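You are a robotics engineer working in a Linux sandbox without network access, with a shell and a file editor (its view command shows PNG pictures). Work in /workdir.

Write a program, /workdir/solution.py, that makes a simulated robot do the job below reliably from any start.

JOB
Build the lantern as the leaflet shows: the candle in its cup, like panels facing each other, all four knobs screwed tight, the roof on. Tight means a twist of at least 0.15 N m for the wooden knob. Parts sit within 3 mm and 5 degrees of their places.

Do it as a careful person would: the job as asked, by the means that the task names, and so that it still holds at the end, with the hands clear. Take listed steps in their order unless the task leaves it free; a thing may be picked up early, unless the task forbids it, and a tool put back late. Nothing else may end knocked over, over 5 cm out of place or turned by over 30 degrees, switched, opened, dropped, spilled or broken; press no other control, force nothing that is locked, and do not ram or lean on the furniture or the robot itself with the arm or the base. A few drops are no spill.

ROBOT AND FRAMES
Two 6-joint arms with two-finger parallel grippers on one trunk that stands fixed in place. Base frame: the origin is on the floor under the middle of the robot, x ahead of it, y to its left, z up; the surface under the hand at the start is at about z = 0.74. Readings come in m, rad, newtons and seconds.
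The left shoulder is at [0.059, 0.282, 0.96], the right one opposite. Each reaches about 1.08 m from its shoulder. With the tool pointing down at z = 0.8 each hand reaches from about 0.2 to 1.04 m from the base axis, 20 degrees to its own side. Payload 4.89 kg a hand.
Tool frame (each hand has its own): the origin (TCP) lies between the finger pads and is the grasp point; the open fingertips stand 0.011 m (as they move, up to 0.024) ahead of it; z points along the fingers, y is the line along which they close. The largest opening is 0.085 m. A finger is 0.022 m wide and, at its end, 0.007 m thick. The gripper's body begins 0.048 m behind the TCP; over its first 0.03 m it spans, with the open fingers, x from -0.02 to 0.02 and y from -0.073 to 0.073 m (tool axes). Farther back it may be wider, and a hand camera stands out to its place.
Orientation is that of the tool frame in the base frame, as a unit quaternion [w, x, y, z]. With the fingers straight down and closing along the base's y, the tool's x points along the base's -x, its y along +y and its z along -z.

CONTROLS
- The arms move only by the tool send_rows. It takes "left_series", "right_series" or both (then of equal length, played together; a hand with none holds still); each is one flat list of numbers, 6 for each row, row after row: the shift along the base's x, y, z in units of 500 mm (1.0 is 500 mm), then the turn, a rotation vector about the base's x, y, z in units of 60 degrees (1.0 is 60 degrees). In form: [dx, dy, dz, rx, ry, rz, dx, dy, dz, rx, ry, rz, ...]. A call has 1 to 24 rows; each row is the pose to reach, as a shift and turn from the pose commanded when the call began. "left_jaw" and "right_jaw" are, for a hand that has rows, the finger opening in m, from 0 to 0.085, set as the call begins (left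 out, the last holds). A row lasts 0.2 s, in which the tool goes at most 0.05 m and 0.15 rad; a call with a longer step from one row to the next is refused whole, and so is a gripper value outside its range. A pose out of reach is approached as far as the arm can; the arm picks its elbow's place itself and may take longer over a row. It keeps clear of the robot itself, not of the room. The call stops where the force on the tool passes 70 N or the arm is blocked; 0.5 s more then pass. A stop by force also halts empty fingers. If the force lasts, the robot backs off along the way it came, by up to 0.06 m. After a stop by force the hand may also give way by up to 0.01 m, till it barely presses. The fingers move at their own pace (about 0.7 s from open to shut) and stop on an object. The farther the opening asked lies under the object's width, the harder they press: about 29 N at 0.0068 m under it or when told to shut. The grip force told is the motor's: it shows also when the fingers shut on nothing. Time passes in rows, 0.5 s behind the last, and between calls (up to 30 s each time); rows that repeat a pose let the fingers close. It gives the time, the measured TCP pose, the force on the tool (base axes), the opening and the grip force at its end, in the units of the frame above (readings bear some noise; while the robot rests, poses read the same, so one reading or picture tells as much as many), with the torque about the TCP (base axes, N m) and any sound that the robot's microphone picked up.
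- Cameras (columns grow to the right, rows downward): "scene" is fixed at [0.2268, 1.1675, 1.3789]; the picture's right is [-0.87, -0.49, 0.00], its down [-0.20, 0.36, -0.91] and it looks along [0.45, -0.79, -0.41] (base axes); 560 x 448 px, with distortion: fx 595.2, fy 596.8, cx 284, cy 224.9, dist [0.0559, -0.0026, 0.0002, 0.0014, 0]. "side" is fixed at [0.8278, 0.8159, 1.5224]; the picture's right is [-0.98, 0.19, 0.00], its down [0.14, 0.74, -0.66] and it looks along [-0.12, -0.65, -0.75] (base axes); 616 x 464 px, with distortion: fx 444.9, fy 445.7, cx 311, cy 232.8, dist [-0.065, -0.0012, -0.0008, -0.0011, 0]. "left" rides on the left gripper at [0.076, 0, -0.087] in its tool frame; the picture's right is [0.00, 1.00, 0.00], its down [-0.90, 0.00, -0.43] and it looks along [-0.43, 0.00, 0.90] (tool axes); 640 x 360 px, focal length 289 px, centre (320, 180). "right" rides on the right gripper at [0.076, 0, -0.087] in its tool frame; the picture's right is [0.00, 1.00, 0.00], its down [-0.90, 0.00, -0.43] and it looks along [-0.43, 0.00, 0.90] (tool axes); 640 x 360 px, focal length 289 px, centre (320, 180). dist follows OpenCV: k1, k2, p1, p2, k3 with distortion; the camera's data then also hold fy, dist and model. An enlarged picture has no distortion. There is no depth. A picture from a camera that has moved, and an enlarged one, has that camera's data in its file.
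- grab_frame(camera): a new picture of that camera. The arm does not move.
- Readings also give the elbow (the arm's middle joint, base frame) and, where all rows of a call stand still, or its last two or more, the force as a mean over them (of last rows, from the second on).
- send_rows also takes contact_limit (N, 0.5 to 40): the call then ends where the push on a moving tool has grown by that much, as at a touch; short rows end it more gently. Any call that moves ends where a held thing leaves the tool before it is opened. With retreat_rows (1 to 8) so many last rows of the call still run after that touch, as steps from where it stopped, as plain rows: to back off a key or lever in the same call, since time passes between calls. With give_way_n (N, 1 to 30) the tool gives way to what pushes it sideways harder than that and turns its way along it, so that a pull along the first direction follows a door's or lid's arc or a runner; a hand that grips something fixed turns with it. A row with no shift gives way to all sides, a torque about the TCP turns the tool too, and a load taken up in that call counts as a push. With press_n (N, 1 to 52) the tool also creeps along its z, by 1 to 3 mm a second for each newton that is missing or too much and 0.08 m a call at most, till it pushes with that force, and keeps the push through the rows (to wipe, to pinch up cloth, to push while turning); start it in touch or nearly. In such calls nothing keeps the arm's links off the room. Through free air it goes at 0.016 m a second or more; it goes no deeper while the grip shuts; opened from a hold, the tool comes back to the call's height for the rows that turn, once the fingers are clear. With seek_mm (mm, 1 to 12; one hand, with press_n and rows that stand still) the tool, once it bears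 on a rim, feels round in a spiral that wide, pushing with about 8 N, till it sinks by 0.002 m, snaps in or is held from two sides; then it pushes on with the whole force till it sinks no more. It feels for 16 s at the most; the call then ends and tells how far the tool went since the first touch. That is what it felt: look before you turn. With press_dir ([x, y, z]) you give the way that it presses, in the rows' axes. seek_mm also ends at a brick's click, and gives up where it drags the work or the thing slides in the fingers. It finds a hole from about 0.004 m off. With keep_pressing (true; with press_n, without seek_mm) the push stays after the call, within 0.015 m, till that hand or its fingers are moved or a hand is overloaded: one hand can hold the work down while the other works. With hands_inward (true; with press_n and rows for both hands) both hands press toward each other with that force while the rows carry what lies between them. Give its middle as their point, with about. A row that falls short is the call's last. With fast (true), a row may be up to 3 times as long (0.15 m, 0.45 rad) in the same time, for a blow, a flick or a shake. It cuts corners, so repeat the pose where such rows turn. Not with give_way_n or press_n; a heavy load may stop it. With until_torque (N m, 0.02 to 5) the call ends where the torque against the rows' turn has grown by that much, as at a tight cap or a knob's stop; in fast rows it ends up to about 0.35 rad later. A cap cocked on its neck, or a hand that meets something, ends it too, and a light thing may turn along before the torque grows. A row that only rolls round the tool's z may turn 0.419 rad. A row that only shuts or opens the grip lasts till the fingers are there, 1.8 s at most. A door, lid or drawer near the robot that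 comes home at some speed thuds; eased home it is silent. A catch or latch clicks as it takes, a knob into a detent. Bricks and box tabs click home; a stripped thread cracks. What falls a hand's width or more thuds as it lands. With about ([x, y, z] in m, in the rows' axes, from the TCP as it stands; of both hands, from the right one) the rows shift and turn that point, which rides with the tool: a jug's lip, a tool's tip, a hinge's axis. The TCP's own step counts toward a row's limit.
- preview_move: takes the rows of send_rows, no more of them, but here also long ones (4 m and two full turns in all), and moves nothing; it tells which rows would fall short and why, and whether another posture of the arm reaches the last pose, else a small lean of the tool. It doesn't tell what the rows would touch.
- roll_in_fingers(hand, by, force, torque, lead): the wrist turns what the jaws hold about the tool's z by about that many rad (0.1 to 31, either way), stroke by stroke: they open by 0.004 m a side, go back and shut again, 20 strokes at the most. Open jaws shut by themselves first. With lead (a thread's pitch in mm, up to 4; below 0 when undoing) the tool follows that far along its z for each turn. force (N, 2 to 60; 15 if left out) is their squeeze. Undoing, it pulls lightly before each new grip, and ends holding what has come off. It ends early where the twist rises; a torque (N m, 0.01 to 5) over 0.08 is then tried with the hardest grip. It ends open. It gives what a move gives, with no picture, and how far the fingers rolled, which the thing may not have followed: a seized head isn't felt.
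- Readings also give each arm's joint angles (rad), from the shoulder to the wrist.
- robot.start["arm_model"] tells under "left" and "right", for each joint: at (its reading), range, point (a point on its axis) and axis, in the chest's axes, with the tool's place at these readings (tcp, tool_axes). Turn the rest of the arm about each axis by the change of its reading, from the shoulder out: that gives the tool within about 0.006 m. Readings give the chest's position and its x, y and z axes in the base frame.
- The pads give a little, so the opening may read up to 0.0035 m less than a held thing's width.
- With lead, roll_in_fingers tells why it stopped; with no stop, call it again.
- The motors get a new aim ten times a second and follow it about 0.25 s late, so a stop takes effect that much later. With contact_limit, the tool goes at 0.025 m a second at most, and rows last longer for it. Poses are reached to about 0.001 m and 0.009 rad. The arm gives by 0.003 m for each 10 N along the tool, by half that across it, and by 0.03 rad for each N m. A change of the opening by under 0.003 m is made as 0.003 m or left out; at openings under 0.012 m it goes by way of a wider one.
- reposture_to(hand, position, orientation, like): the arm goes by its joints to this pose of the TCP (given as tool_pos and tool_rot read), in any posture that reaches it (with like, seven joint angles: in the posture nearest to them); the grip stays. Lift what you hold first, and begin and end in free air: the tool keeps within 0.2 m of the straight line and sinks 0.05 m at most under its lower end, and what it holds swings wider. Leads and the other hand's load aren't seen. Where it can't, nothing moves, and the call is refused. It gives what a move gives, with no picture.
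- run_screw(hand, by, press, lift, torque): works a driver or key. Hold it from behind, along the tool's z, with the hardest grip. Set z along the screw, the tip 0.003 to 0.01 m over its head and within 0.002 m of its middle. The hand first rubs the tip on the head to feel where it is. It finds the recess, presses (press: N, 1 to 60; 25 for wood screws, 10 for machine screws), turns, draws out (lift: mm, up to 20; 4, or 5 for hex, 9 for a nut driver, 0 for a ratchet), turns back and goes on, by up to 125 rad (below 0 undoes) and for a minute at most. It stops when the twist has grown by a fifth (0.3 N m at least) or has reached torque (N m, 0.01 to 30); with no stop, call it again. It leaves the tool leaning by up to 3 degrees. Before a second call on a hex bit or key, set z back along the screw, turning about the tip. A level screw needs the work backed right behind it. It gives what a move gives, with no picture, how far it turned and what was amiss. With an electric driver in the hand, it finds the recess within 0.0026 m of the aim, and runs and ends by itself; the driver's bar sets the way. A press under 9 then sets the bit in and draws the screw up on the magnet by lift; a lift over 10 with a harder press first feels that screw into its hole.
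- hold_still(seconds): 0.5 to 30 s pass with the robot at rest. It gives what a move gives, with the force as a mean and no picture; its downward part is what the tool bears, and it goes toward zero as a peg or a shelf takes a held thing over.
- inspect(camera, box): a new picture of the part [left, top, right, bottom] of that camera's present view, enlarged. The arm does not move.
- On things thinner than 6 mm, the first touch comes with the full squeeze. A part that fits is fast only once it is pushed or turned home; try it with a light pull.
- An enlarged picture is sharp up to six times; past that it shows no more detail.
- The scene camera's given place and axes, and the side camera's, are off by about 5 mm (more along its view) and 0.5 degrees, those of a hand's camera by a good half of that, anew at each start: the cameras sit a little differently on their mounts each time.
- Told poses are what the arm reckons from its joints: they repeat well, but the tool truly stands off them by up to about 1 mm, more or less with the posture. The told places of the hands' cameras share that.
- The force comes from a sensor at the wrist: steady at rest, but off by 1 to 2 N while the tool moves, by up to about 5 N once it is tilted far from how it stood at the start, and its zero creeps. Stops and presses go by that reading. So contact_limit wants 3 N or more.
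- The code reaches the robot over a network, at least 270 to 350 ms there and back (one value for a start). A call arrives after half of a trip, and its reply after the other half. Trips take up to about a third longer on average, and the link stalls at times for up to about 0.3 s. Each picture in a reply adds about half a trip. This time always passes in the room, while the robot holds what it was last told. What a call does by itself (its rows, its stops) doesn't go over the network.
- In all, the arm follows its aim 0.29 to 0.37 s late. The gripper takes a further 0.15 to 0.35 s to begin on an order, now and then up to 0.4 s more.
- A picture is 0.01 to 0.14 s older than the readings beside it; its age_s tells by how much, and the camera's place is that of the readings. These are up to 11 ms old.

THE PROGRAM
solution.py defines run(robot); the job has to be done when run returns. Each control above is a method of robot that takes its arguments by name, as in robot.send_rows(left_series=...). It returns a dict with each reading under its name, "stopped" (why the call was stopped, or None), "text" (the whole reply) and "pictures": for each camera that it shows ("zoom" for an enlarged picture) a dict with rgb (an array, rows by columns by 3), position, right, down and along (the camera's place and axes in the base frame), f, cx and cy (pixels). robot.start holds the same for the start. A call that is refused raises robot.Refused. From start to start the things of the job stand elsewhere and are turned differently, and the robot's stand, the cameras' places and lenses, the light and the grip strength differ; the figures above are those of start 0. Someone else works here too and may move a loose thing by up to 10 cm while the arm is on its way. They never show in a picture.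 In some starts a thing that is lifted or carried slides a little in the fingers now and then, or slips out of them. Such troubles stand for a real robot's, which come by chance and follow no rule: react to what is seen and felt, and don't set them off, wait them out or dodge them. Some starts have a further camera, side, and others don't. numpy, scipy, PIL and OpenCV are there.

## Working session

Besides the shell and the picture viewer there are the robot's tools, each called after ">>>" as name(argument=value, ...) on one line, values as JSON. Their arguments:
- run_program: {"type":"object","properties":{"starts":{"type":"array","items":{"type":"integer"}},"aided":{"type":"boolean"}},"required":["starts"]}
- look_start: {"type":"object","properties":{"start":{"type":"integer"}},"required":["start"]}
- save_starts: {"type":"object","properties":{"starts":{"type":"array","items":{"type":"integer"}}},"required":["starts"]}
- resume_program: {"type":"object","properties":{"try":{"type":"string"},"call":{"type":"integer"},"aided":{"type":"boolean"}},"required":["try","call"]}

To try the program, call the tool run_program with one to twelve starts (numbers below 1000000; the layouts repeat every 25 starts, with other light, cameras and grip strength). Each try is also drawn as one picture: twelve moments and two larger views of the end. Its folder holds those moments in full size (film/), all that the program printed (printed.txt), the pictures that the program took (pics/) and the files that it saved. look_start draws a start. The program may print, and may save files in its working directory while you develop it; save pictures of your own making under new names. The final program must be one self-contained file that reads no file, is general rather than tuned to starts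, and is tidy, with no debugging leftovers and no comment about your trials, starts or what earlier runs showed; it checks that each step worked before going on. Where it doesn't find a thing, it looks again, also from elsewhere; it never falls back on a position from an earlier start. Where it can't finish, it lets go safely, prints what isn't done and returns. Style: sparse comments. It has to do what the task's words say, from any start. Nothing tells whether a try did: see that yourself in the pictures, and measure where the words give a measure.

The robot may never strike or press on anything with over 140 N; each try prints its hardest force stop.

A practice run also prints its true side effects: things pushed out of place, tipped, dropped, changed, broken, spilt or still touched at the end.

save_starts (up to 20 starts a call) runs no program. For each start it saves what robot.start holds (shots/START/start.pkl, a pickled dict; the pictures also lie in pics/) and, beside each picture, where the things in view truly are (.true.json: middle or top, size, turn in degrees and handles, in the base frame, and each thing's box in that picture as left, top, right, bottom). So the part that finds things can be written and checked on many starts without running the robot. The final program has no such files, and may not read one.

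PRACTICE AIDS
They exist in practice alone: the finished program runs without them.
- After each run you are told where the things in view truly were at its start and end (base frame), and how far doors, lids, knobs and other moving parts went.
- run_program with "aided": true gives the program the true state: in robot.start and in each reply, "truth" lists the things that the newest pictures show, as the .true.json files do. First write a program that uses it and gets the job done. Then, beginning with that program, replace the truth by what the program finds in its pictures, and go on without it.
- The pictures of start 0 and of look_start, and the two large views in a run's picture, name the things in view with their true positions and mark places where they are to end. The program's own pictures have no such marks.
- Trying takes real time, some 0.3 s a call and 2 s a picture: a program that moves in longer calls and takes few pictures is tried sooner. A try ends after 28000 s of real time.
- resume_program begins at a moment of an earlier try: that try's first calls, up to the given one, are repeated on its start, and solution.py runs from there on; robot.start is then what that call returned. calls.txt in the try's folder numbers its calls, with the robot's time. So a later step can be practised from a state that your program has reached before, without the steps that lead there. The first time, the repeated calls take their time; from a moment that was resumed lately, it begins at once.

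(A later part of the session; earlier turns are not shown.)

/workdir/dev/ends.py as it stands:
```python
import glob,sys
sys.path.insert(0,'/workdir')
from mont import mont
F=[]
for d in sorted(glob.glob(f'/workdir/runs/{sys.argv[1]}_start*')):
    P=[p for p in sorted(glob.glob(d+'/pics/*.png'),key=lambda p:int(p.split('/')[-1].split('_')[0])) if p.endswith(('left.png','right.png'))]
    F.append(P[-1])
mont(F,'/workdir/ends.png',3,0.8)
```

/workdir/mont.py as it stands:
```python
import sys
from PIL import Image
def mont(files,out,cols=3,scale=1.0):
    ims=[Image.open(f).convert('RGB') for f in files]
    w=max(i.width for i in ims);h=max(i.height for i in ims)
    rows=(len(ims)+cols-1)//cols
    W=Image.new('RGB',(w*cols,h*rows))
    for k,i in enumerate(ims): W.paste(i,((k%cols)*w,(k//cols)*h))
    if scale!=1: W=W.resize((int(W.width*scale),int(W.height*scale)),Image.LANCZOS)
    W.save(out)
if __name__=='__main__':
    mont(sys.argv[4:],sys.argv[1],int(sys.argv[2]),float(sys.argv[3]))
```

>>> run_program(starts=[127,128,129,130,131,132,133,134,135,136])

```text
start 127: the program ran to its end; ended at 1740 s after 537 calls; force stops 0; side effects: none; picture: runs/056_start127/film.png
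truly, at the start (base frame, m): lantern base middle [0.917, 0.08, 0.815], turned 168.0 degrees; candle cup middle [0.668, -0.286, 0.749], turned -2.0 degrees; flameless candle middle [0.718, -0.061, 0.778], turned -159.0 degrees; corner post middle [0.91, 0.353, 0.795], turned -88.0 degrees; corner post middle [0.689, 0.455, 0.795], turned -86.0 degrees; corner post middle [0.818, 0.424, 0.795], turned -111.0 degrees; corner post middle [1.01, 0.481, 0.795], turned -82.0 degrees; arched panel middle [0.762, 0.265, 0.799], turned -90.0 degrees; crossed panel middle [0.804, 0.265, 0.799], turned -90.0 degrees; arched panel middle [0.846, 0.265, 0.799], turned -90.0 degrees; crossed panel middle [0.888, 0.265, 0.799], turned -90.0 degrees; top frame middle [0.947, -0.188, 0.746], turned 153.0 degrees; lantern roof middle [0.899, -0.363, 0.771], turned 179.0 degrees; wooden knob middle [0.666, -0.397, 0.753], turned -111.0 degrees; wooden knob middle [0.958, -0.476, 0.753], turned -16.0 degrees; wooden knob middle [0.768, -0.256, 0.753], turned -168.0 degrees
truly, at the end (base frame, m): lantern base middle [0.691, 0.098, 0.815], turned 131.0 degrees; candle cup middle [0.692, 0.098, 0.771], turned 10.0 degrees; flameless candle middle [0.692, 0.097, 0.804], turned -133.0 degrees; corner post middle [0.767, 0.092, 0.817], turned -139.0 degrees; corner post middle [0.686, 0.022, 0.817], turned -139.0 degrees; corner post middle [0.615, 0.103, 0.817], turned -139.0 degrees; corner post middle [0.697, 0.174, 0.817], turned -139.0 degrees; arched panel middle [0.651, 0.062, 0.819], turned -49.0 degrees; crossed panel middle [0.656, 0.138, 0.819], turned 41.0 degrees; arched panel middle [0.732, 0.133, 0.819], turned -49.0 degrees; crossed panel middle [0.727, 0.057, 0.819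], turned -139.0 degrees; top frame middle [0.691, 0.097, 0.878], turned -139.0 degrees; lantern roof middle [0.691, 0.097, 0.908], turned -139.0 degrees; wooden knob middle [0.615, 0.104, 0.897], turned 12.0 degrees; wooden knob middle [0.767, 0.092, 0.897], turned 98.0 degrees; wooden knob middle [0.685, 0.022, 0.897], turned -35.0 degrees
Setback: the post slipped out of the fingers
The lantern is built.

start 128: the program ran to its end; ended at 1658 s after 468 calls; force stops 0; side effects: none; picture: runs/056_start128/film.png
truly, at the start (base frame, m): lantern base middle [0.778, 0.018, 0.815], turned 142.0 degrees; candle cup middle [0.954, 0.017, 0.749], turned 74.0 degrees; flameless candle middle [0.66, -0.413, 0.778], turned 71.0 degrees; corner post middle [0.656, 0.279, 0.795], turned -114.0 degrees; corner post middle [0.938, 0.325, 0.795], turned -98.0 degrees; corner post middle [1.0, 0.374, 0.795], turned -47.0 degrees; corner post middle [0.768, 0.392, 0.795], turned -78.0 degrees; arched panel middle [0.762, 0.215, 0.799], turned -90.0 degrees; crossed panel middle [0.804, 0.215, 0.799], turned -90.0 degrees; arched panel middle [0.846, 0.215, 0.799], turned -90.0 degrees; crossed panel middle [0.888, 0.215, 0.799], turned -90.0 degrees; top frame middle [0.934, -0.238, 0.746], turned -99.0 degrees; lantern roof middle [0.868, -0.47, 0.771], turned -41.0 degrees; wooden knob middle [0.794, -0.371, 0.753], turned -178.0 degrees; wooden knob middle [0.763, -0.323, 0.753], turned -33.0 degrees; wooden knob middle [0.712, -0.249, 0.753], turned -75.0 degrees
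truly, at the end (base frame, m): lantern base middle [0.729, 0.009, 0.815], turned 142.0 degrees; candle cup middle [0.729, 0.008, 0.771], turned 97.0 degrees; flameless candle middle [0.73, 0.008, 0.804], turned 75.0 degrees; corner post middle [0.653, -0.001, 0.817], turned -128.0 degrees; corner post middle [0.738, -0.067, 0.817], turned -128.0 degrees; corner post middle [0.804, 0.017, 0.817], turned -128.0 degrees; corner post middle [0.72, 0.084, 0.817], turned -128.0 degrees; arched panel middle [0.695, -0.034, 0.819], turned -38.0 degrees; crossed panel middle [0.687, 0.041, 0.819], turned 52.0 degrees; arched panel middle [0.762, 0.05, 0.819], turned -38.0 degrees; crossed panel middle [0.771, -0.025, 0.819], turned -128.0 degrees; top frame middle [0.728, 0.009, 0.878], turned -129.0 degrees; lantern roof middle [0.728, 0.008, 0.908], turned 52.0 degrees; wooden knob middle [0.804, 0.017, 0.897], turned -70.0 degrees; wooden knob middle [0.72, 0.084, 0.897], turned 67.0 degrees; wooden knob middle [0.737, -0.067, 0.897], turned -26.0 degrees
Setback: the post slipped out of the fingers
The lantern is built.

start 129: the program ran to its end; ended at 1671 s after 472 calls; force stops 0; side effects: none; picture: runs/056_start129/film.png
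truly, at the start (base frame, m): lantern base middle [0.747, 0.156, 0.815], turned -72.0 degrees; candle cup middle [0.716, -0.383, 0.749], turned -9.0 degrees; flameless candle middle [0.898, 0.107, 0.778], turned -93.0 degrees; corner post middle [0.762, 0.452, 0.795], turned -78.0 degrees; corner post middle [0.845, 0.495, 0.795], turned -61.0 degrees; corner post middle [0.982, 0.341, 0.795], turned -68.0 degrees; corner post middle [0.99, 0.459, 0.795], turned -47.0 degrees; arched panel middle [0.762, 0.315, 0.799], turned -90.0 degrees; crossed panel middle [0.804, 0.315, 0.799], turned -90.0 degrees; arched panel middle [0.846, 0.315, 0.799], turned -90.0 degrees; crossed panel middle [0.888, 0.315, 0.799], turned -90.0 degrees; top frame middle [0.753, -0.067, 0.746], turned 154.0 degrees; lantern roof middle [0.772, -0.27, 0.771], turned 149.0 degrees; wooden knob middle [0.9, 0.021, 0.753], turned -97.0 degrees; wooden knob middle [0.903, -0.236, 0.753], turned -102.0 degrees; wooden knob middle [0.946, -0.408, 0.753], turned 143.0 degrees
truly, at the end (base frame, m): lantern base middle [0.675, 0.116, 0.815], turned -50.0 degrees; candle cup middle [0.676, 0.117, 0.771], turned 0.0 degrees; flameless candle middle [0.675, 0.117, 0.804], turned -83.0 degrees; corner post middle [0.668, 0.04, 0.817], turned -140.0 degrees; corner post middle [0.599, 0.124, 0.817], turned -140.0 degrees; corner post middle [0.752, 0.11, 0.817], turned -140.0 degrees; corner post middle [0.682, 0.193, 0.817], turned -140.0 degrees; arched panel middle [0.633, 0.083, 0.819], turned -50.0 degrees; crossed panel middle [0.641, 0.159, 0.819], turned 40.0 degrees; arched panel middle [0.717, 0.151, 0.819], turned -50.0 degrees; crossed panel middle [0.71, 0.075, 0.819], turned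 -140.0 degrees; top frame middle [0.675, 0.117, 0.878], turned 130.0 degrees; lantern roof middle [0.674, 0.117, 0.908], turned 130.0 degrees; wooden knob middle [0.682, 0.193, 0.897], turned -8.0 degrees; wooden knob middle [0.599, 0.124, 0.897], turned 10.0 degrees; wooden knob middle [0.668, 0.04, 0.897], turned -80.0 degrees
Setback: the knob is not where it was
The lantern is built.

start 130: the program ran to its end; ended at 1719 s after 482 calls; force stops 0; side effects: none; picture: runs/056_start130/film.png
truly, at the start (base frame, m): lantern base middle [0.86, -0.068, 0.815], turned 1.0 degrees; candle cup middle [0.665, -0.061, 0.749], turned 149.0 degrees; flameless candle middle [0.747, -0.275, 0.778], turned 81.0 degrees; corner post middle [0.654, 0.222, 0.795], turned -99.0 degrees; corner post middle [0.906, 0.413, 0.795], turned -126.0 degrees; corner post middle [0.954, 0.234, 0.795], turned -113.0 degrees; corner post middle [1.024, 0.377, 0.795], turned -64.0 degrees; arched panel middle [0.762, 0.165, 0.799], turned -90.0 degrees; crossed panel middle [0.804, 0.165, 0.799], turned -90.0 degrees; arched panel middle [0.846, 0.165, 0.799], turned -90.0 degrees; crossed panel middle [0.888, 0.165, 0.799], turned -90.0 degrees; top frame middle [0.908, -0.337, 0.746], turned 97.0 degrees; lantern roof middle [0.967, -0.545, 0.771], turned -122.0 degrees; wooden knob middle [0.807, -0.548, 0.753], turned 45.0 degrees; wooden knob middle [0.801, -0.465, 0.753], turned 0.0 degrees; wooden knob middle [0.79, -0.342, 0.753], turned -133.0 degrees
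truly, at the end (base frame, m): lantern base middle [0.714, -0.025, 0.815], turned -16.0 degrees; candle cup middle [0.714, -0.025, 0.771], turned 150.0 degrees; flameless candle middle [0.714, -0.025, 0.804], turned 95.0 degrees; corner post middle [0.781, 0.012, 0.817], turned -105.0 degrees; corner post middle [0.677, 0.042, 0.817], turned 164.0 degrees; corner post middle [0.751, -0.091, 0.817], turned -107.0 degrees; corner post middle [0.647, -0.062, 0.817], turned -106.0 degrees; arched panel middle [0.73, 0.027, 0.819], turned 164.0 degrees; crossed panel middle [0.662, -0.009, 0.819], turned 74.0 degrees; arched panel middle [0.699, -0.076, 0.819], turned -16.0 degrees; crossed panel middle [0.766, -0.039, 0.819], turned -106.0 degrees; top frame middle [0.714, -0.025, 0.878], turned 164.0 degrees; lantern roof middle [0.715, -0.024, 0.908], turned -106.0 degrees; wooden knob middle [0.647, -0.062, 0.897], turned -179.0 degrees; wooden knob middle [0.78, 0.012, 0.897], turned 120.0 degrees; wooden knob middle [0.677, 0.042, 0.897], turned 1.0 degrees
Setback: the cup is not where it was
The lantern is built.

start 131: the program ran to its end; ended at 1658 s after 481 calls; force stops 0; side effects: none; picture: runs/056_start131/film.png
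truly, at the start (base frame, m): lantern base middle [0.812, -0.051, 0.815], turned -1.0 degrees; candle cup middle [0.649, -0.173, 0.749], turned -96.0 degrees; flameless candle middle [0.961, -0.314, 0.778], turned -77.0 degrees; corner post middle [0.687, 0.23, 0.795], turned -61.0 degrees; corner post middle [0.812, 0.231, 0.795], turned -119.0 degrees; corner post middle [0.82, 0.285, 0.795], turned -68.0 degrees; corner post middle [0.891, 0.211, 0.795], turned -61.0 degrees; arched panel middle [0.762, 0.115, 0.799], turned -90.0 degrees; crossed panel middle [0.804, 0.115, 0.799], turned -90.0 degrees; arched panel middle [0.846, 0.115, 0.799], turned -90.0 degrees; crossed panel middle [0.888, 0.115, 0.799], turned -90.0 degrees; top frame middle [0.806, -0.27, 0.746], turned 9.0 degrees; lantern roof middle [1.09, -0.298, 0.771], turned 54.0 degrees; wooden knob middle [0.705, -0.416, 0.753], turned -44.0 degrees; wooden knob middle [0.956, -0.473, 0.753], turned -29.0 degrees; wooden knob middle [0.673, -0.259, 0.753], turned 63.0 degrees
truly, at the end (base frame, m): lantern base middle [0.693, -0.052, 0.815], turned -31.0 degrees; candle cup middle [0.693, -0.051, 0.771], turned -106.0 degrees; flameless candle middle [0.692, -0.05, 0.804], turned -50.0 degrees; corner post middle [0.619, -0.07, 0.817], turned -31.0 degrees; corner post middle [0.767, -0.033, 0.817], turned -121.0 degrees; corner post middle [0.674, 0.022, 0.817], turned -122.0 degrees; corner post middle [0.712, -0.126, 0.817], turned -121.0 degrees; arched panel middle [0.665, -0.097, 0.819], turned -31.0 degrees; crossed panel middle [0.646, -0.024, 0.819], turned 59.0 degrees; arched panel middle [0.72, -0.006, 0.819], turned -30.0 degrees; crossed panel middle [0.739, -0.079, 0.819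], turned -121.0 degrees; top frame middle [0.692, -0.051, 0.878], turned 59.0 degrees; lantern roof middle [0.692, -0.05, 0.908], turned 59.0 degrees; wooden knob middle [0.767, -0.033, 0.897], turned 72.0 degrees; wooden knob middle [0.674, 0.022, 0.897], turned 72.0 degrees; wooden knob middle [0.712, -0.126, 0.897], turned 103.0 degrees
Setback: the post slipped out of the fingers
The lantern is built.

start 132: the program ran to its end; ended at 1751 s after 543 calls; force stops 0; side effects: none; picture: runs/056_start132/film.png
truly, at the start (base frame, m): lantern base middle [0.873, -0.095, 0.815], turned -15.0 degrees; candle cup middle [0.72, -0.02, 0.749], turned -87.0 degrees; flameless candle middle [0.975, -0.241, 0.778], turned -65.0 degrees; corner post middle [0.74, 0.27, 0.795], turned -92.0 degrees; corner post middle [0.743, 0.223, 0.795], turned -100.0 degrees; corner post middle [0.909, 0.263, 0.795], turned -73.0 degrees; corner post middle [0.814, 0.328, 0.795], turned -114.0 degrees; arched panel middle [0.762, 0.115, 0.799], turned -90.0 degrees; crossed panel middle [0.804, 0.115, 0.799], turned -90.0 degrees; arched panel middle [0.846, 0.115, 0.799], turned -90.0 degrees; crossed panel middle [0.888, 0.115, 0.799], turned -90.0 degrees; top frame middle [0.844, -0.308, 0.746], turned -79.0 degrees; lantern roof middle [1.121, -0.459, 0.771], turned 147.0 degrees; wooden knob middle [0.672, -0.179, 0.753], turned 179.0 degrees; wooden knob middle [0.884, -0.443, 0.753], turned -56.0 degrees; wooden knob middle [0.649, -0.33, 0.753], turned 133.0 degrees
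truly, at the end (base frame, m): lantern base middle [0.697, -0.046, 0.815], turned -12.0 degrees; candle cup middle [0.697, -0.046, 0.771], turned -40.0 degrees; flameless candle middle [0.696, -0.047, 0.804], turned -62.0 degrees; corner post middle [0.76, -0.004, 0.817], turned -10.0 degrees; corner post middle [0.654, 0.018, 0.817], turned -102.0 degrees; corner post middle [0.738, -0.11, 0.817], turned -101.0 degrees; corner post middle [0.632, -0.088, 0.817], turned -102.0 degrees; arched panel middle [0.707, 0.007, 0.819], turned 168.0 degrees; crossed panel middle [0.644, -0.035, 0.819], turned 78.0 degrees; arched panel middle [0.685, -0.099, 0.819], turned -12.0 degrees; crossed panel middle [0.749, -0.058, 0.819], turned -102.0 degrees; top frame middle [0.696, -0.046, 0.878], turned -102.0 degrees; lantern roof middle [0.695, -0.047, 0.908], turned 168.0 degrees; wooden knob middle [0.76, -0.004, 0.897], turned 180.0 degrees; wooden knob middle [0.738, -0.11, 0.897], turned 43.0 degrees; wooden knob middle [0.655, 0.018, 0.897], turned -89.0 degrees
The lantern is built.

start 133: the program ran to its end; ended at 1551 s after 423 calls; force stops 0; side effects: none; picture: runs/056_start133/film.png
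truly, at the start (base frame, m): lantern base middle [0.779, -0.054, 0.815], turned 147.0 degrees; candle cup middle [0.878, -0.597, 0.749], turned -118.0 degrees; flameless candle middle [0.642, -0.36, 0.778], turned 83.0 degrees; corner post middle [0.731, 0.212, 0.795], turned -103.0 degrees; corner post middle [0.743, 0.298, 0.795], turned -109.0 degrees; corner post middle [0.934, 0.253, 0.795], turned -66.0 degrees; corner post middle [0.876, 0.333, 0.795], turned -58.0 degrees; arched panel middle [0.762, 0.115, 0.799], turned -90.0 degrees; crossed panel middle [0.804, 0.115, 0.799], turned -90.0 degrees; arched panel middle [0.846, 0.115, 0.799], turned -90.0 degrees; crossed panel middle [0.888, 0.115, 0.799], turned -90.0 degrees; top frame middle [0.818, -0.273, 0.746], turned -95.0 degrees; lantern roof middle [0.73, -0.453, 0.771], turned 59.0 degrees; wooden knob middle [1.046, -0.291, 0.753], turned 0.0 degrees; wooden knob middle [0.915, -0.389, 0.753], turned 30.0 degrees; wooden knob middle [0.682, -0.264, 0.753], turned 1.0 degrees
truly, at the end (base frame, m): lantern base middle [0.685, -0.057, 0.815], turned 141.0 degrees; candle cup middle [0.685, -0.058, 0.771], turned -97.0 degrees; flameless candle middle [0.685, -0.058, 0.804], turned 104.0 degrees; corner post middle [0.677, 0.019, 0.817], turned -129.0 degrees; corner post middle [0.609, -0.065, 0.817], turned -129.0 degrees; corner post middle [0.761, -0.049, 0.817], turned -129.0 degrees; corner post middle [0.693, -0.132, 0.817], turned -39.0 degrees; arched panel middle [0.651, -0.098, 0.819], turned -38.0 degrees; crossed panel middle [0.642, -0.023, 0.819], turned 51.0 degrees; arched panel middle [0.719, -0.014, 0.819], turned -39.0 degrees; crossed panel middle [0.727, -0.091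, 0.819], turned -129.0 degrees; top frame middle [0.685, -0.057, 0.878], turned -39.0 degrees; lantern roof middle [0.684, -0.057, 0.908], turned 141.0 degrees; wooden knob middle [0.677, 0.019, 0.897], turned 60.0 degrees; wooden knob middle [0.609, -0.065, 0.897], turned 151.0 degrees; wooden knob middle [0.761, -0.049, 0.897], turned 106.0 degrees
The lantern is built.

start 134: the program ran to its end; ended at 1789 s after 535 calls; force stops 0; side effects: none; picture: runs/056_start134/film.png
truly, at the start (base frame, m): lantern base middle [0.756, 0.032, 0.815], turned -131.0 degrees; candle cup middle [0.931, -0.086, 0.749], turned 158.0 degrees; flameless candle middle [0.675, -0.494, 0.778], turned -29.0 degrees; corner post middle [0.756, 0.339, 0.795], turned -71.0 degrees; corner post middle [0.917, 0.302, 0.795], turned -90.0 degrees; corner post middle [0.813, 0.36, 0.795], turned -122.0 degrees; corner post middle [0.959, 0.317, 0.795], turned -76.0 degrees; arched panel middle [0.762, 0.215, 0.799], turned -90.0 degrees; crossed panel middle [0.804, 0.215, 0.799], turned -90.0 degrees; arched panel middle [0.846, 0.215, 0.799], turned -90.0 degrees; crossed panel middle [0.888, 0.215, 0.799], turned -90.0 degrees; top frame middle [0.839, -0.259, 0.746], turned -50.0 degrees; lantern roof middle [0.876, -0.437, 0.771], turned 119.0 degrees; wooden knob middle [0.966, -0.482, 0.753], turned -89.0 degrees; wooden knob middle [0.635, -0.219, 0.753], turned -176.0 degrees; wooden knob middle [1.093, -0.292, 0.753], turned 77.0 degrees
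truly, at the end (base frame, m): lantern base middle [0.725, 0.021, 0.815], turned -126.0 degrees; candle cup middle [0.725, 0.021, 0.771], turned 169.0 degrees; flameless candle middle [0.725, 0.022, 0.804], turned 10.0 degrees; corner post middle [0.737, -0.055, 0.817], turned -126.0 degrees; corner post middle [0.713, 0.096, 0.817], turned -126.0 degrees; corner post middle [0.649, 0.009, 0.817], turned -126.0 degrees; corner post middle [0.8, 0.033, 0.817], turned -126.0 degrees; arched panel middle [0.693, -0.022, 0.819], turned -36.0 degrees; crossed panel middle [0.682, 0.053, 0.819], turned 54.0 degrees; arched panel middle [0.757, 0.066, 0.819], turned -36.0 degrees; crossed panel middle [0.768, -0.011, 0.819], turned -126.0 degrees; top frame middle [0.725, 0.021, 0.878], turned -36.0 degrees; lantern roof middle [0.725, 0.021, 0.908], turned -126.0 degrees; wooden knob middle [0.713, 0.096, 0.897], turned 25.0 degrees; wooden knob middle [0.737, -0.055, 0.897], turned -66.0 degrees; wooden knob middle [0.8, 0.033, 0.897], turned 113.0 degrees
Setback: the cup slipped out of the fingers
Setback: the knob slipped out of the fingers
The lantern is built.

start 135: the program ran to its end; ended at 1644 s after 464 calls; force stops 0; side effects: none; picture: runs/056_start135/film.png
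truly, at the start (base frame, m): lantern base middle [0.697, -0.032, 0.815], turned 178.0 degrees; candle cup middle [0.669, -0.356, 0.749], turned 76.0 degrees; flameless candle middle [0.773, -0.372, 0.778], turned 58.0 degrees; corner post middle [0.731, 0.375, 0.795], turned -102.0 degrees; corner post middle [0.816, 0.362, 0.795], turned -81.0 degrees; corner post middle [0.888, 0.33, 0.795], turned -94.0 degrees; corner post middle [0.84, 0.425, 0.795], turned -48.0 degrees; arched panel middle [0.762, 0.215, 0.799], turned -90.0 degrees; crossed panel middle [0.804, 0.215, 0.799], turned -90.0 degrees; arched panel middle [0.846, 0.215, 0.799], turned -90.0 degrees; crossed panel middle [0.888, 0.215, 0.799], turned -90.0 degrees; top frame middle [0.911, -0.092, 0.746], turned 113.0 degrees; lantern roof middle [0.818, -0.498, 0.771], turned -88.0 degrees; wooden knob middle [0.933, -0.513, 0.753], turned -154.0 degrees; wooden knob middle [0.871, -0.412, 0.753], turned -81.0 degrees; wooden knob middle [0.73, -0.162, 0.753], turned -53.0 degrees
truly, at the end (base frame, m): lantern base middle [0.698, -0.032, 0.815], turned 178.0 degrees; candle cup middle [0.699, -0.032, 0.771], turned 74.0 degrees; flameless candle middle [0.699, -0.031, 0.804], turned 86.0 degrees; corner post middle [0.754, 0.02, 0.817], turned -92.0 degrees; corner post middle [0.646, 0.024, 0.817], turned -92.0 degrees; corner post middle [0.75, -0.088, 0.817], turned -92.0 degrees; corner post middle [0.643, -0.084, 0.817], turned -92.0 degrees; arched panel middle [0.701, 0.022, 0.819], turned 178.0 degrees; crossed panel middle [0.645, -0.03, 0.819], turned 88.0 degrees; arched panel middle [0.697, -0.086, 0.819], turned 178.0 degrees; crossed panel middle [0.753, -0.034, 0.819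], turned -92.0 degrees; top frame middle [0.698, -0.033, 0.878], turned 179.0 degrees; lantern roof middle [0.698, -0.032, 0.908], turned -91.0 degrees; wooden knob middle [0.642, -0.085, 0.897], turned -34.0 degrees; wooden knob middle [0.75, -0.088, 0.897], turned 14.0 degrees; wooden knob middle [0.645, 0.023, 0.897], turned 13.0 degrees
Setback: the fingers did not get the knob
The lantern is built.

start 136: the program ran to its end; ended at 1674 s after 486 calls; force stops 0; side effects: none; picture: runs/056_start136/film.png
truly, at the start (base frame, m): lantern base middle [0.927, 0.02, 0.815], turned -76.0 degrees; candle cup middle [0.665, -0.333, 0.749], turned 140.0 degrees; flameless candle middle [0.769, -0.13, 0.778], turned -143.0 degrees; corner post middle [0.793, 0.352, 0.795], turned -74.0 degrees; corner post middle [0.923, 0.37, 0.795], turned -66.0 degrees; corner post middle [0.869, 0.346, 0.795], turned -115.0 degrees; corner post middle [0.825, 0.401, 0.795], turned -69.0 degrees; arched panel middle [0.762, 0.215, 0.799], turned -90.0 degrees; crossed panel middle [0.804, 0.215, 0.799], turned -90.0 degrees; arched panel middle [0.846, 0.215, 0.799], turned -90.0 degrees; crossed panel middle [0.888, 0.215, 0.799], turned -90.0 degrees; top frame middle [0.977, -0.3, 0.746], turned -6.0 degrees; lantern roof middle [0.971, -0.491, 0.771], turned 120.0 degrees; wooden knob middle [1.001, -0.164, 0.753], turned 79.0 degrees; wooden knob middle [0.879, -0.16, 0.753], turned -42.0 degrees; wooden knob middle [0.672, -0.114, 0.753], turned 173.0 degrees
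truly, at the end (base frame, m): lantern base middle [0.71, 0.025, 0.815], turned -44.0 degrees; candle cup middle [0.709, 0.025, 0.771], turned 156.0 degrees; flameless candle middle [0.71, 0.024, 0.804], turned -126.0 degrees; corner post middle [0.71, -0.051, 0.817], turned -134.0 degrees; corner post middle [0.709, 0.102, 0.817], turned -135.0 degrees; corner post middle [0.787, 0.026, 0.817], turned -135.0 degrees; corner post middle [0.634, 0.025, 0.817], turned -134.0 degrees; arched panel middle [0.672, -0.013, 0.819], turned -44.0 degrees; crossed panel middle [0.671, 0.064, 0.819], turned 46.0 degrees; arched panel middle [0.747, 0.064, 0.819], turned -45.0 degrees; crossed panel middle [0.748, -0.012, 0.819], turned -135.0 degrees; top frame middle [0.709, 0.026, 0.878], turned -44.0 degrees; lantern roof middle [0.709, 0.026, 0.908], turned 136.0 degrees; wooden knob middle [0.786, 0.026, 0.897], turned 147.0 degrees; wooden knob middle [0.633, 0.024, 0.897], turned 102.0 degrees; wooden knob middle [0.71, -0.051, 0.897], turned 149.0 degrees
Setback: the candle is not where it was
The lantern is built.
```

```bash
cd /workdir && for d in runs/056_start*; do awk -v d=${d##*_} '/===== knob/{t=0} /lowered/{lo=$5} /pressed/{printf "%s %s lowered %s pressed %s %s %s", d,$1,lo,$3,$4,$5; on=1} /sought/{printf " SOUGHT %s %s %s",$3,$4,$5} /fingers rolled/{match($0,/rolled: [0-9.]+/); t+=substr($0,RSTART+8,RLENGTH-8); if ($0~/stopped/) {printf " total %.1f\n",t}}' $d/log.txt | sed 's/|[-0-9.]*//g;s/[<>]//g'; done; grep -B14 -A2 "SETBACK the fingers did not get the knob" runs/056_start135/log.txt | cut -c1-200; python3 dev/ends.py 056
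```

```text
start127 #431 lowered 0.37 pressed -0.98 -0.18 0.37 total 36.1
start127 #455 lowered 0.32 pressed -0.16 -0.48 0.22 total 36.3
start127 #480 lowered 0.52 pressed -0.95 -0.03 0.42 total 36.1
start127 #508 lowered 0.39 pressed -0.90 0.13 0.39 total 36.3
start128 #361 lowered 1.65 pressed 0.34 -0.65 0.25 total 36.1
start128 #386 lowered 0.66 pressed -0.37 -0.66 0.66 total 36.1
start128 #412 lowered 0.46 pressed -0.92 0.88 0.46 total 36.0
start128 #438 lowered 0.18 pressed -0.30 0.45 0.18 total 36.0
start129 #306 lowered 0.55 pressed -0.39 -0.48 0.55 total 36.3
start129 #375 lowered 0.75 pressed -0.78 -0.90 0.75 total 36.2
start129 #400 lowered 0.82 pressed 0.41 -0.18 0.72 total 36.1
start129 #443 lowered 1.42 pressed 0.33 0.40 0.52 total 36.3
start130 #375 lowered 0.12 pressed -0.93 -0.12 0.12 total 35.9
start130 #401 lowered 0.55 pressed -0.50 0.31 -0.05 total 36.7
start130 #428 lowered 0.20 pressed -1.33 -0.41 0.20 total 36.1
start130 #452 lowered 0.04 pressed -0.64 -0.83 -0.06 total 36.1
start131 #374 lowered 0.28 pressed -0.09 -0.47 0.28 total 36.5
start131 #400 lowered 0.51 pressed -0.38 -0.30 0.51 total 36.3
start131 #425 lowered 0.76 pressed -0.85 -0.84 0.76 total 36.3
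start131 #451 lowered 0.85 pressed -0.74 -0.46 0.85 total 36.3
start132 #436 lowered -0.54 pressed -0.35 -0.17 -0.63 total 36.2
start132 #461 lowered 0.06 pressed -0.02 0.25 -0.04 total 36.2
start132 #488 lowered 0.43 pressed -0.29 0.15 0.43 total 36.3
start132 #514 lowered 0.58 pressed -0.50 -0.24 0.58 total 36.4
start133 #304 lowered 0.30 pressed 0.02 0.35 0.30 total 36.3
start133 #328 lowered 0.09 pressed 0.05 0.10 -0.01 total 36.3
start133 #354 lowered 0.75 pressed -0.47 -0.13 0.75 total 36.1
start133 #395 lowered -0.16 pressed 0.15 0.61 -0.16 total 36.1
start134 #381 lowered 0.66 pressed -0.11 -0.61 0.66 total 36.3
start134 #407 lowered 0.54 pressed -0.61 -0.92 0.44 total 36.0
start134 #433 lowered 0.28 pressed 0.07 -0.37 0.28 total 36.2
start134 #506 lowered 1.61 pressed 0.27 -0.43 0.41 total 36.0
start135 #303 lowered 0.22 pressed -0.83 -0.80 0.22 total 36.2
start135 #372 lowered -0.03 pressed 0.27 -0.78 -0.03 total 36.1
start135 #397 lowered 0.54 pressed -0.43 -0.73 0.54 total 36.1
start135 #435 lowered -0.10 pressed -0.40 -0.53 -0.10 total 36.2
start136 #366 lowered 0.25 pressed -0.18 -0.03 0.25 total 36.1
start136 #391 lowered 0.28 pressed -0.20 -0.21 0.27 total 36.1
start136 #417 lowered 0.56 pressed -0.74 -0.56 0.56 total 36.4
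start136 #456 lowered 0.09 pressed -0.33 0.20 0.09 total 36.2
#310 R (645.1 23.1 963.5|-136.9 t0.5) w37.6 F[0.0, -0.1, -0.7] T[0.02, 0.01, -0.02] rows 9 {} (644.5 22.8 963.3|-136.5 t0.6)
#312   lantern (697.5 -32.2 740.6|-1.8 t0.0) <-0.18 0.50 -0.06|-0.03 -0.04 0.06> q 0.55 n 574
#312   check knob <-0.53 -0.38 1.02|-0.07 0.00 -8.27> q 0.81 0.80 n 148
#312 ===== knob cpu 43 rss 309
#312 plan knob right (870.9 -411.9 767.9|167.8 t0.0) -> (749.7 -88.0 912.2|178.2 t0.0) 0.02
#313 R (870.5 -413.3 816.8|168.1 t0.0) w40.7 F[-0.1, -0.6, 0.4] T[0.1, -0.01, 0.0] rows 18 {'right_jaw': 0.041} (870.9 -411.9 816.4|167.8 t0.0)
#315   flipped 0.76 0.76
#315   flipped 0.76 0.19
#315   flipped 0.76 0.2
#315   flipped 0.76 0.48
#315   measure knob (870.7 -411.4 741.8|32.0 t0.0) <-0.28 0.49 1.34|-0.01 -0.00 -0.88> q 0.76 n 144
#316 R (869.9 -411.3 768.5|167.0 t0.1) w40.7 F[0.4, 0.0, 0.5] T[0.0, 0.07, 0.01] rows 5 {'contact_limit': 6} (870.7 -411.4 769.3|167.0 t0.0)
#317 R (869.9 -411.3 768.5|167.0 t0.1) w0.0 F[0.4, -0.1, 0.5] T[0.02, 0.07, 0.01] rows 1 {'right_jaw': 0.0} (869.9 -411.3 768.5|167.0 t0.1)
#317   width 0.0
#317 SETBACK the fingers did not get the knob
#318 R (869.9 -411.3 768.5|167.0 t0.1) w9.9 F[0.2, -0.1, 0.7] T[0.01, 0.04, 0.01] rows 1 {'right_jaw': 0.01} (869.9 -411.3 768.5|167.0 t0.1)
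#319 R (870.4 -412.0 935.0|167.0 t0.1) w9.9 F[0.5, -0.7, -0.8] T[0.11, 0.08, -0.01] rows 17 {'contact_limit': 20} (869.9 -411.3 934.3|167.0 t0.1)
```

View /workdir/ends.png

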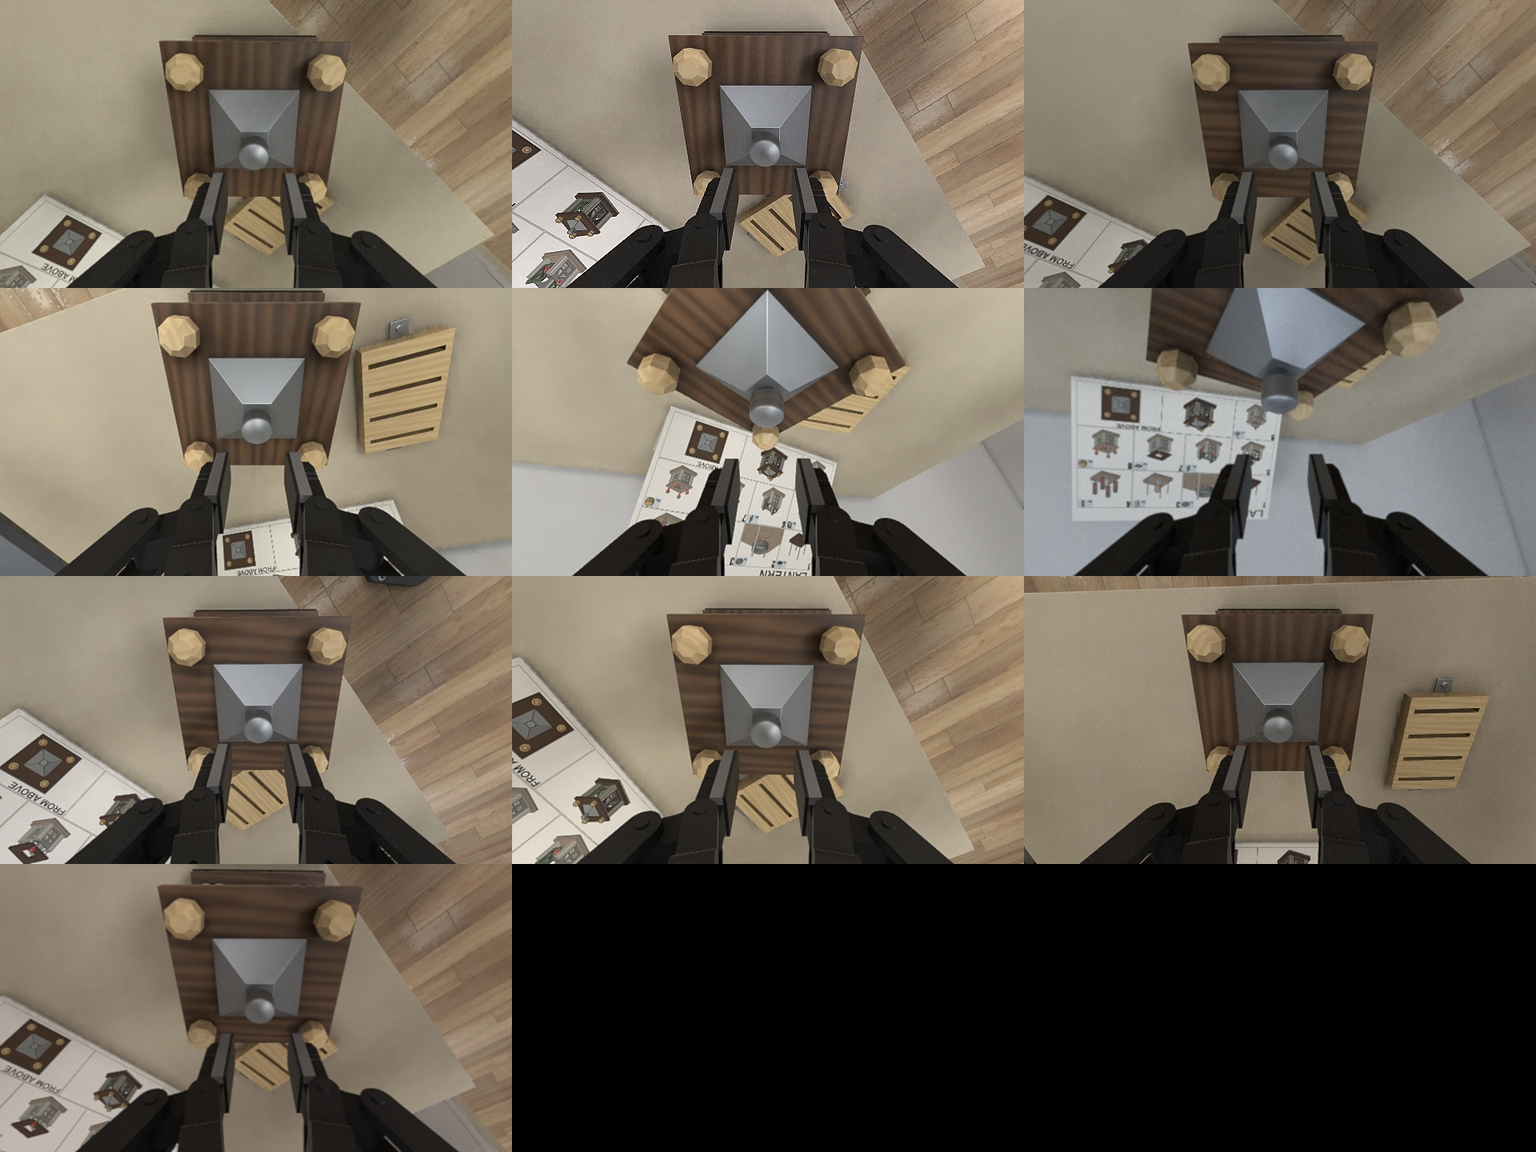

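```bash
cd /workdir && cp -r src src_056
```

```text
(no output)
```

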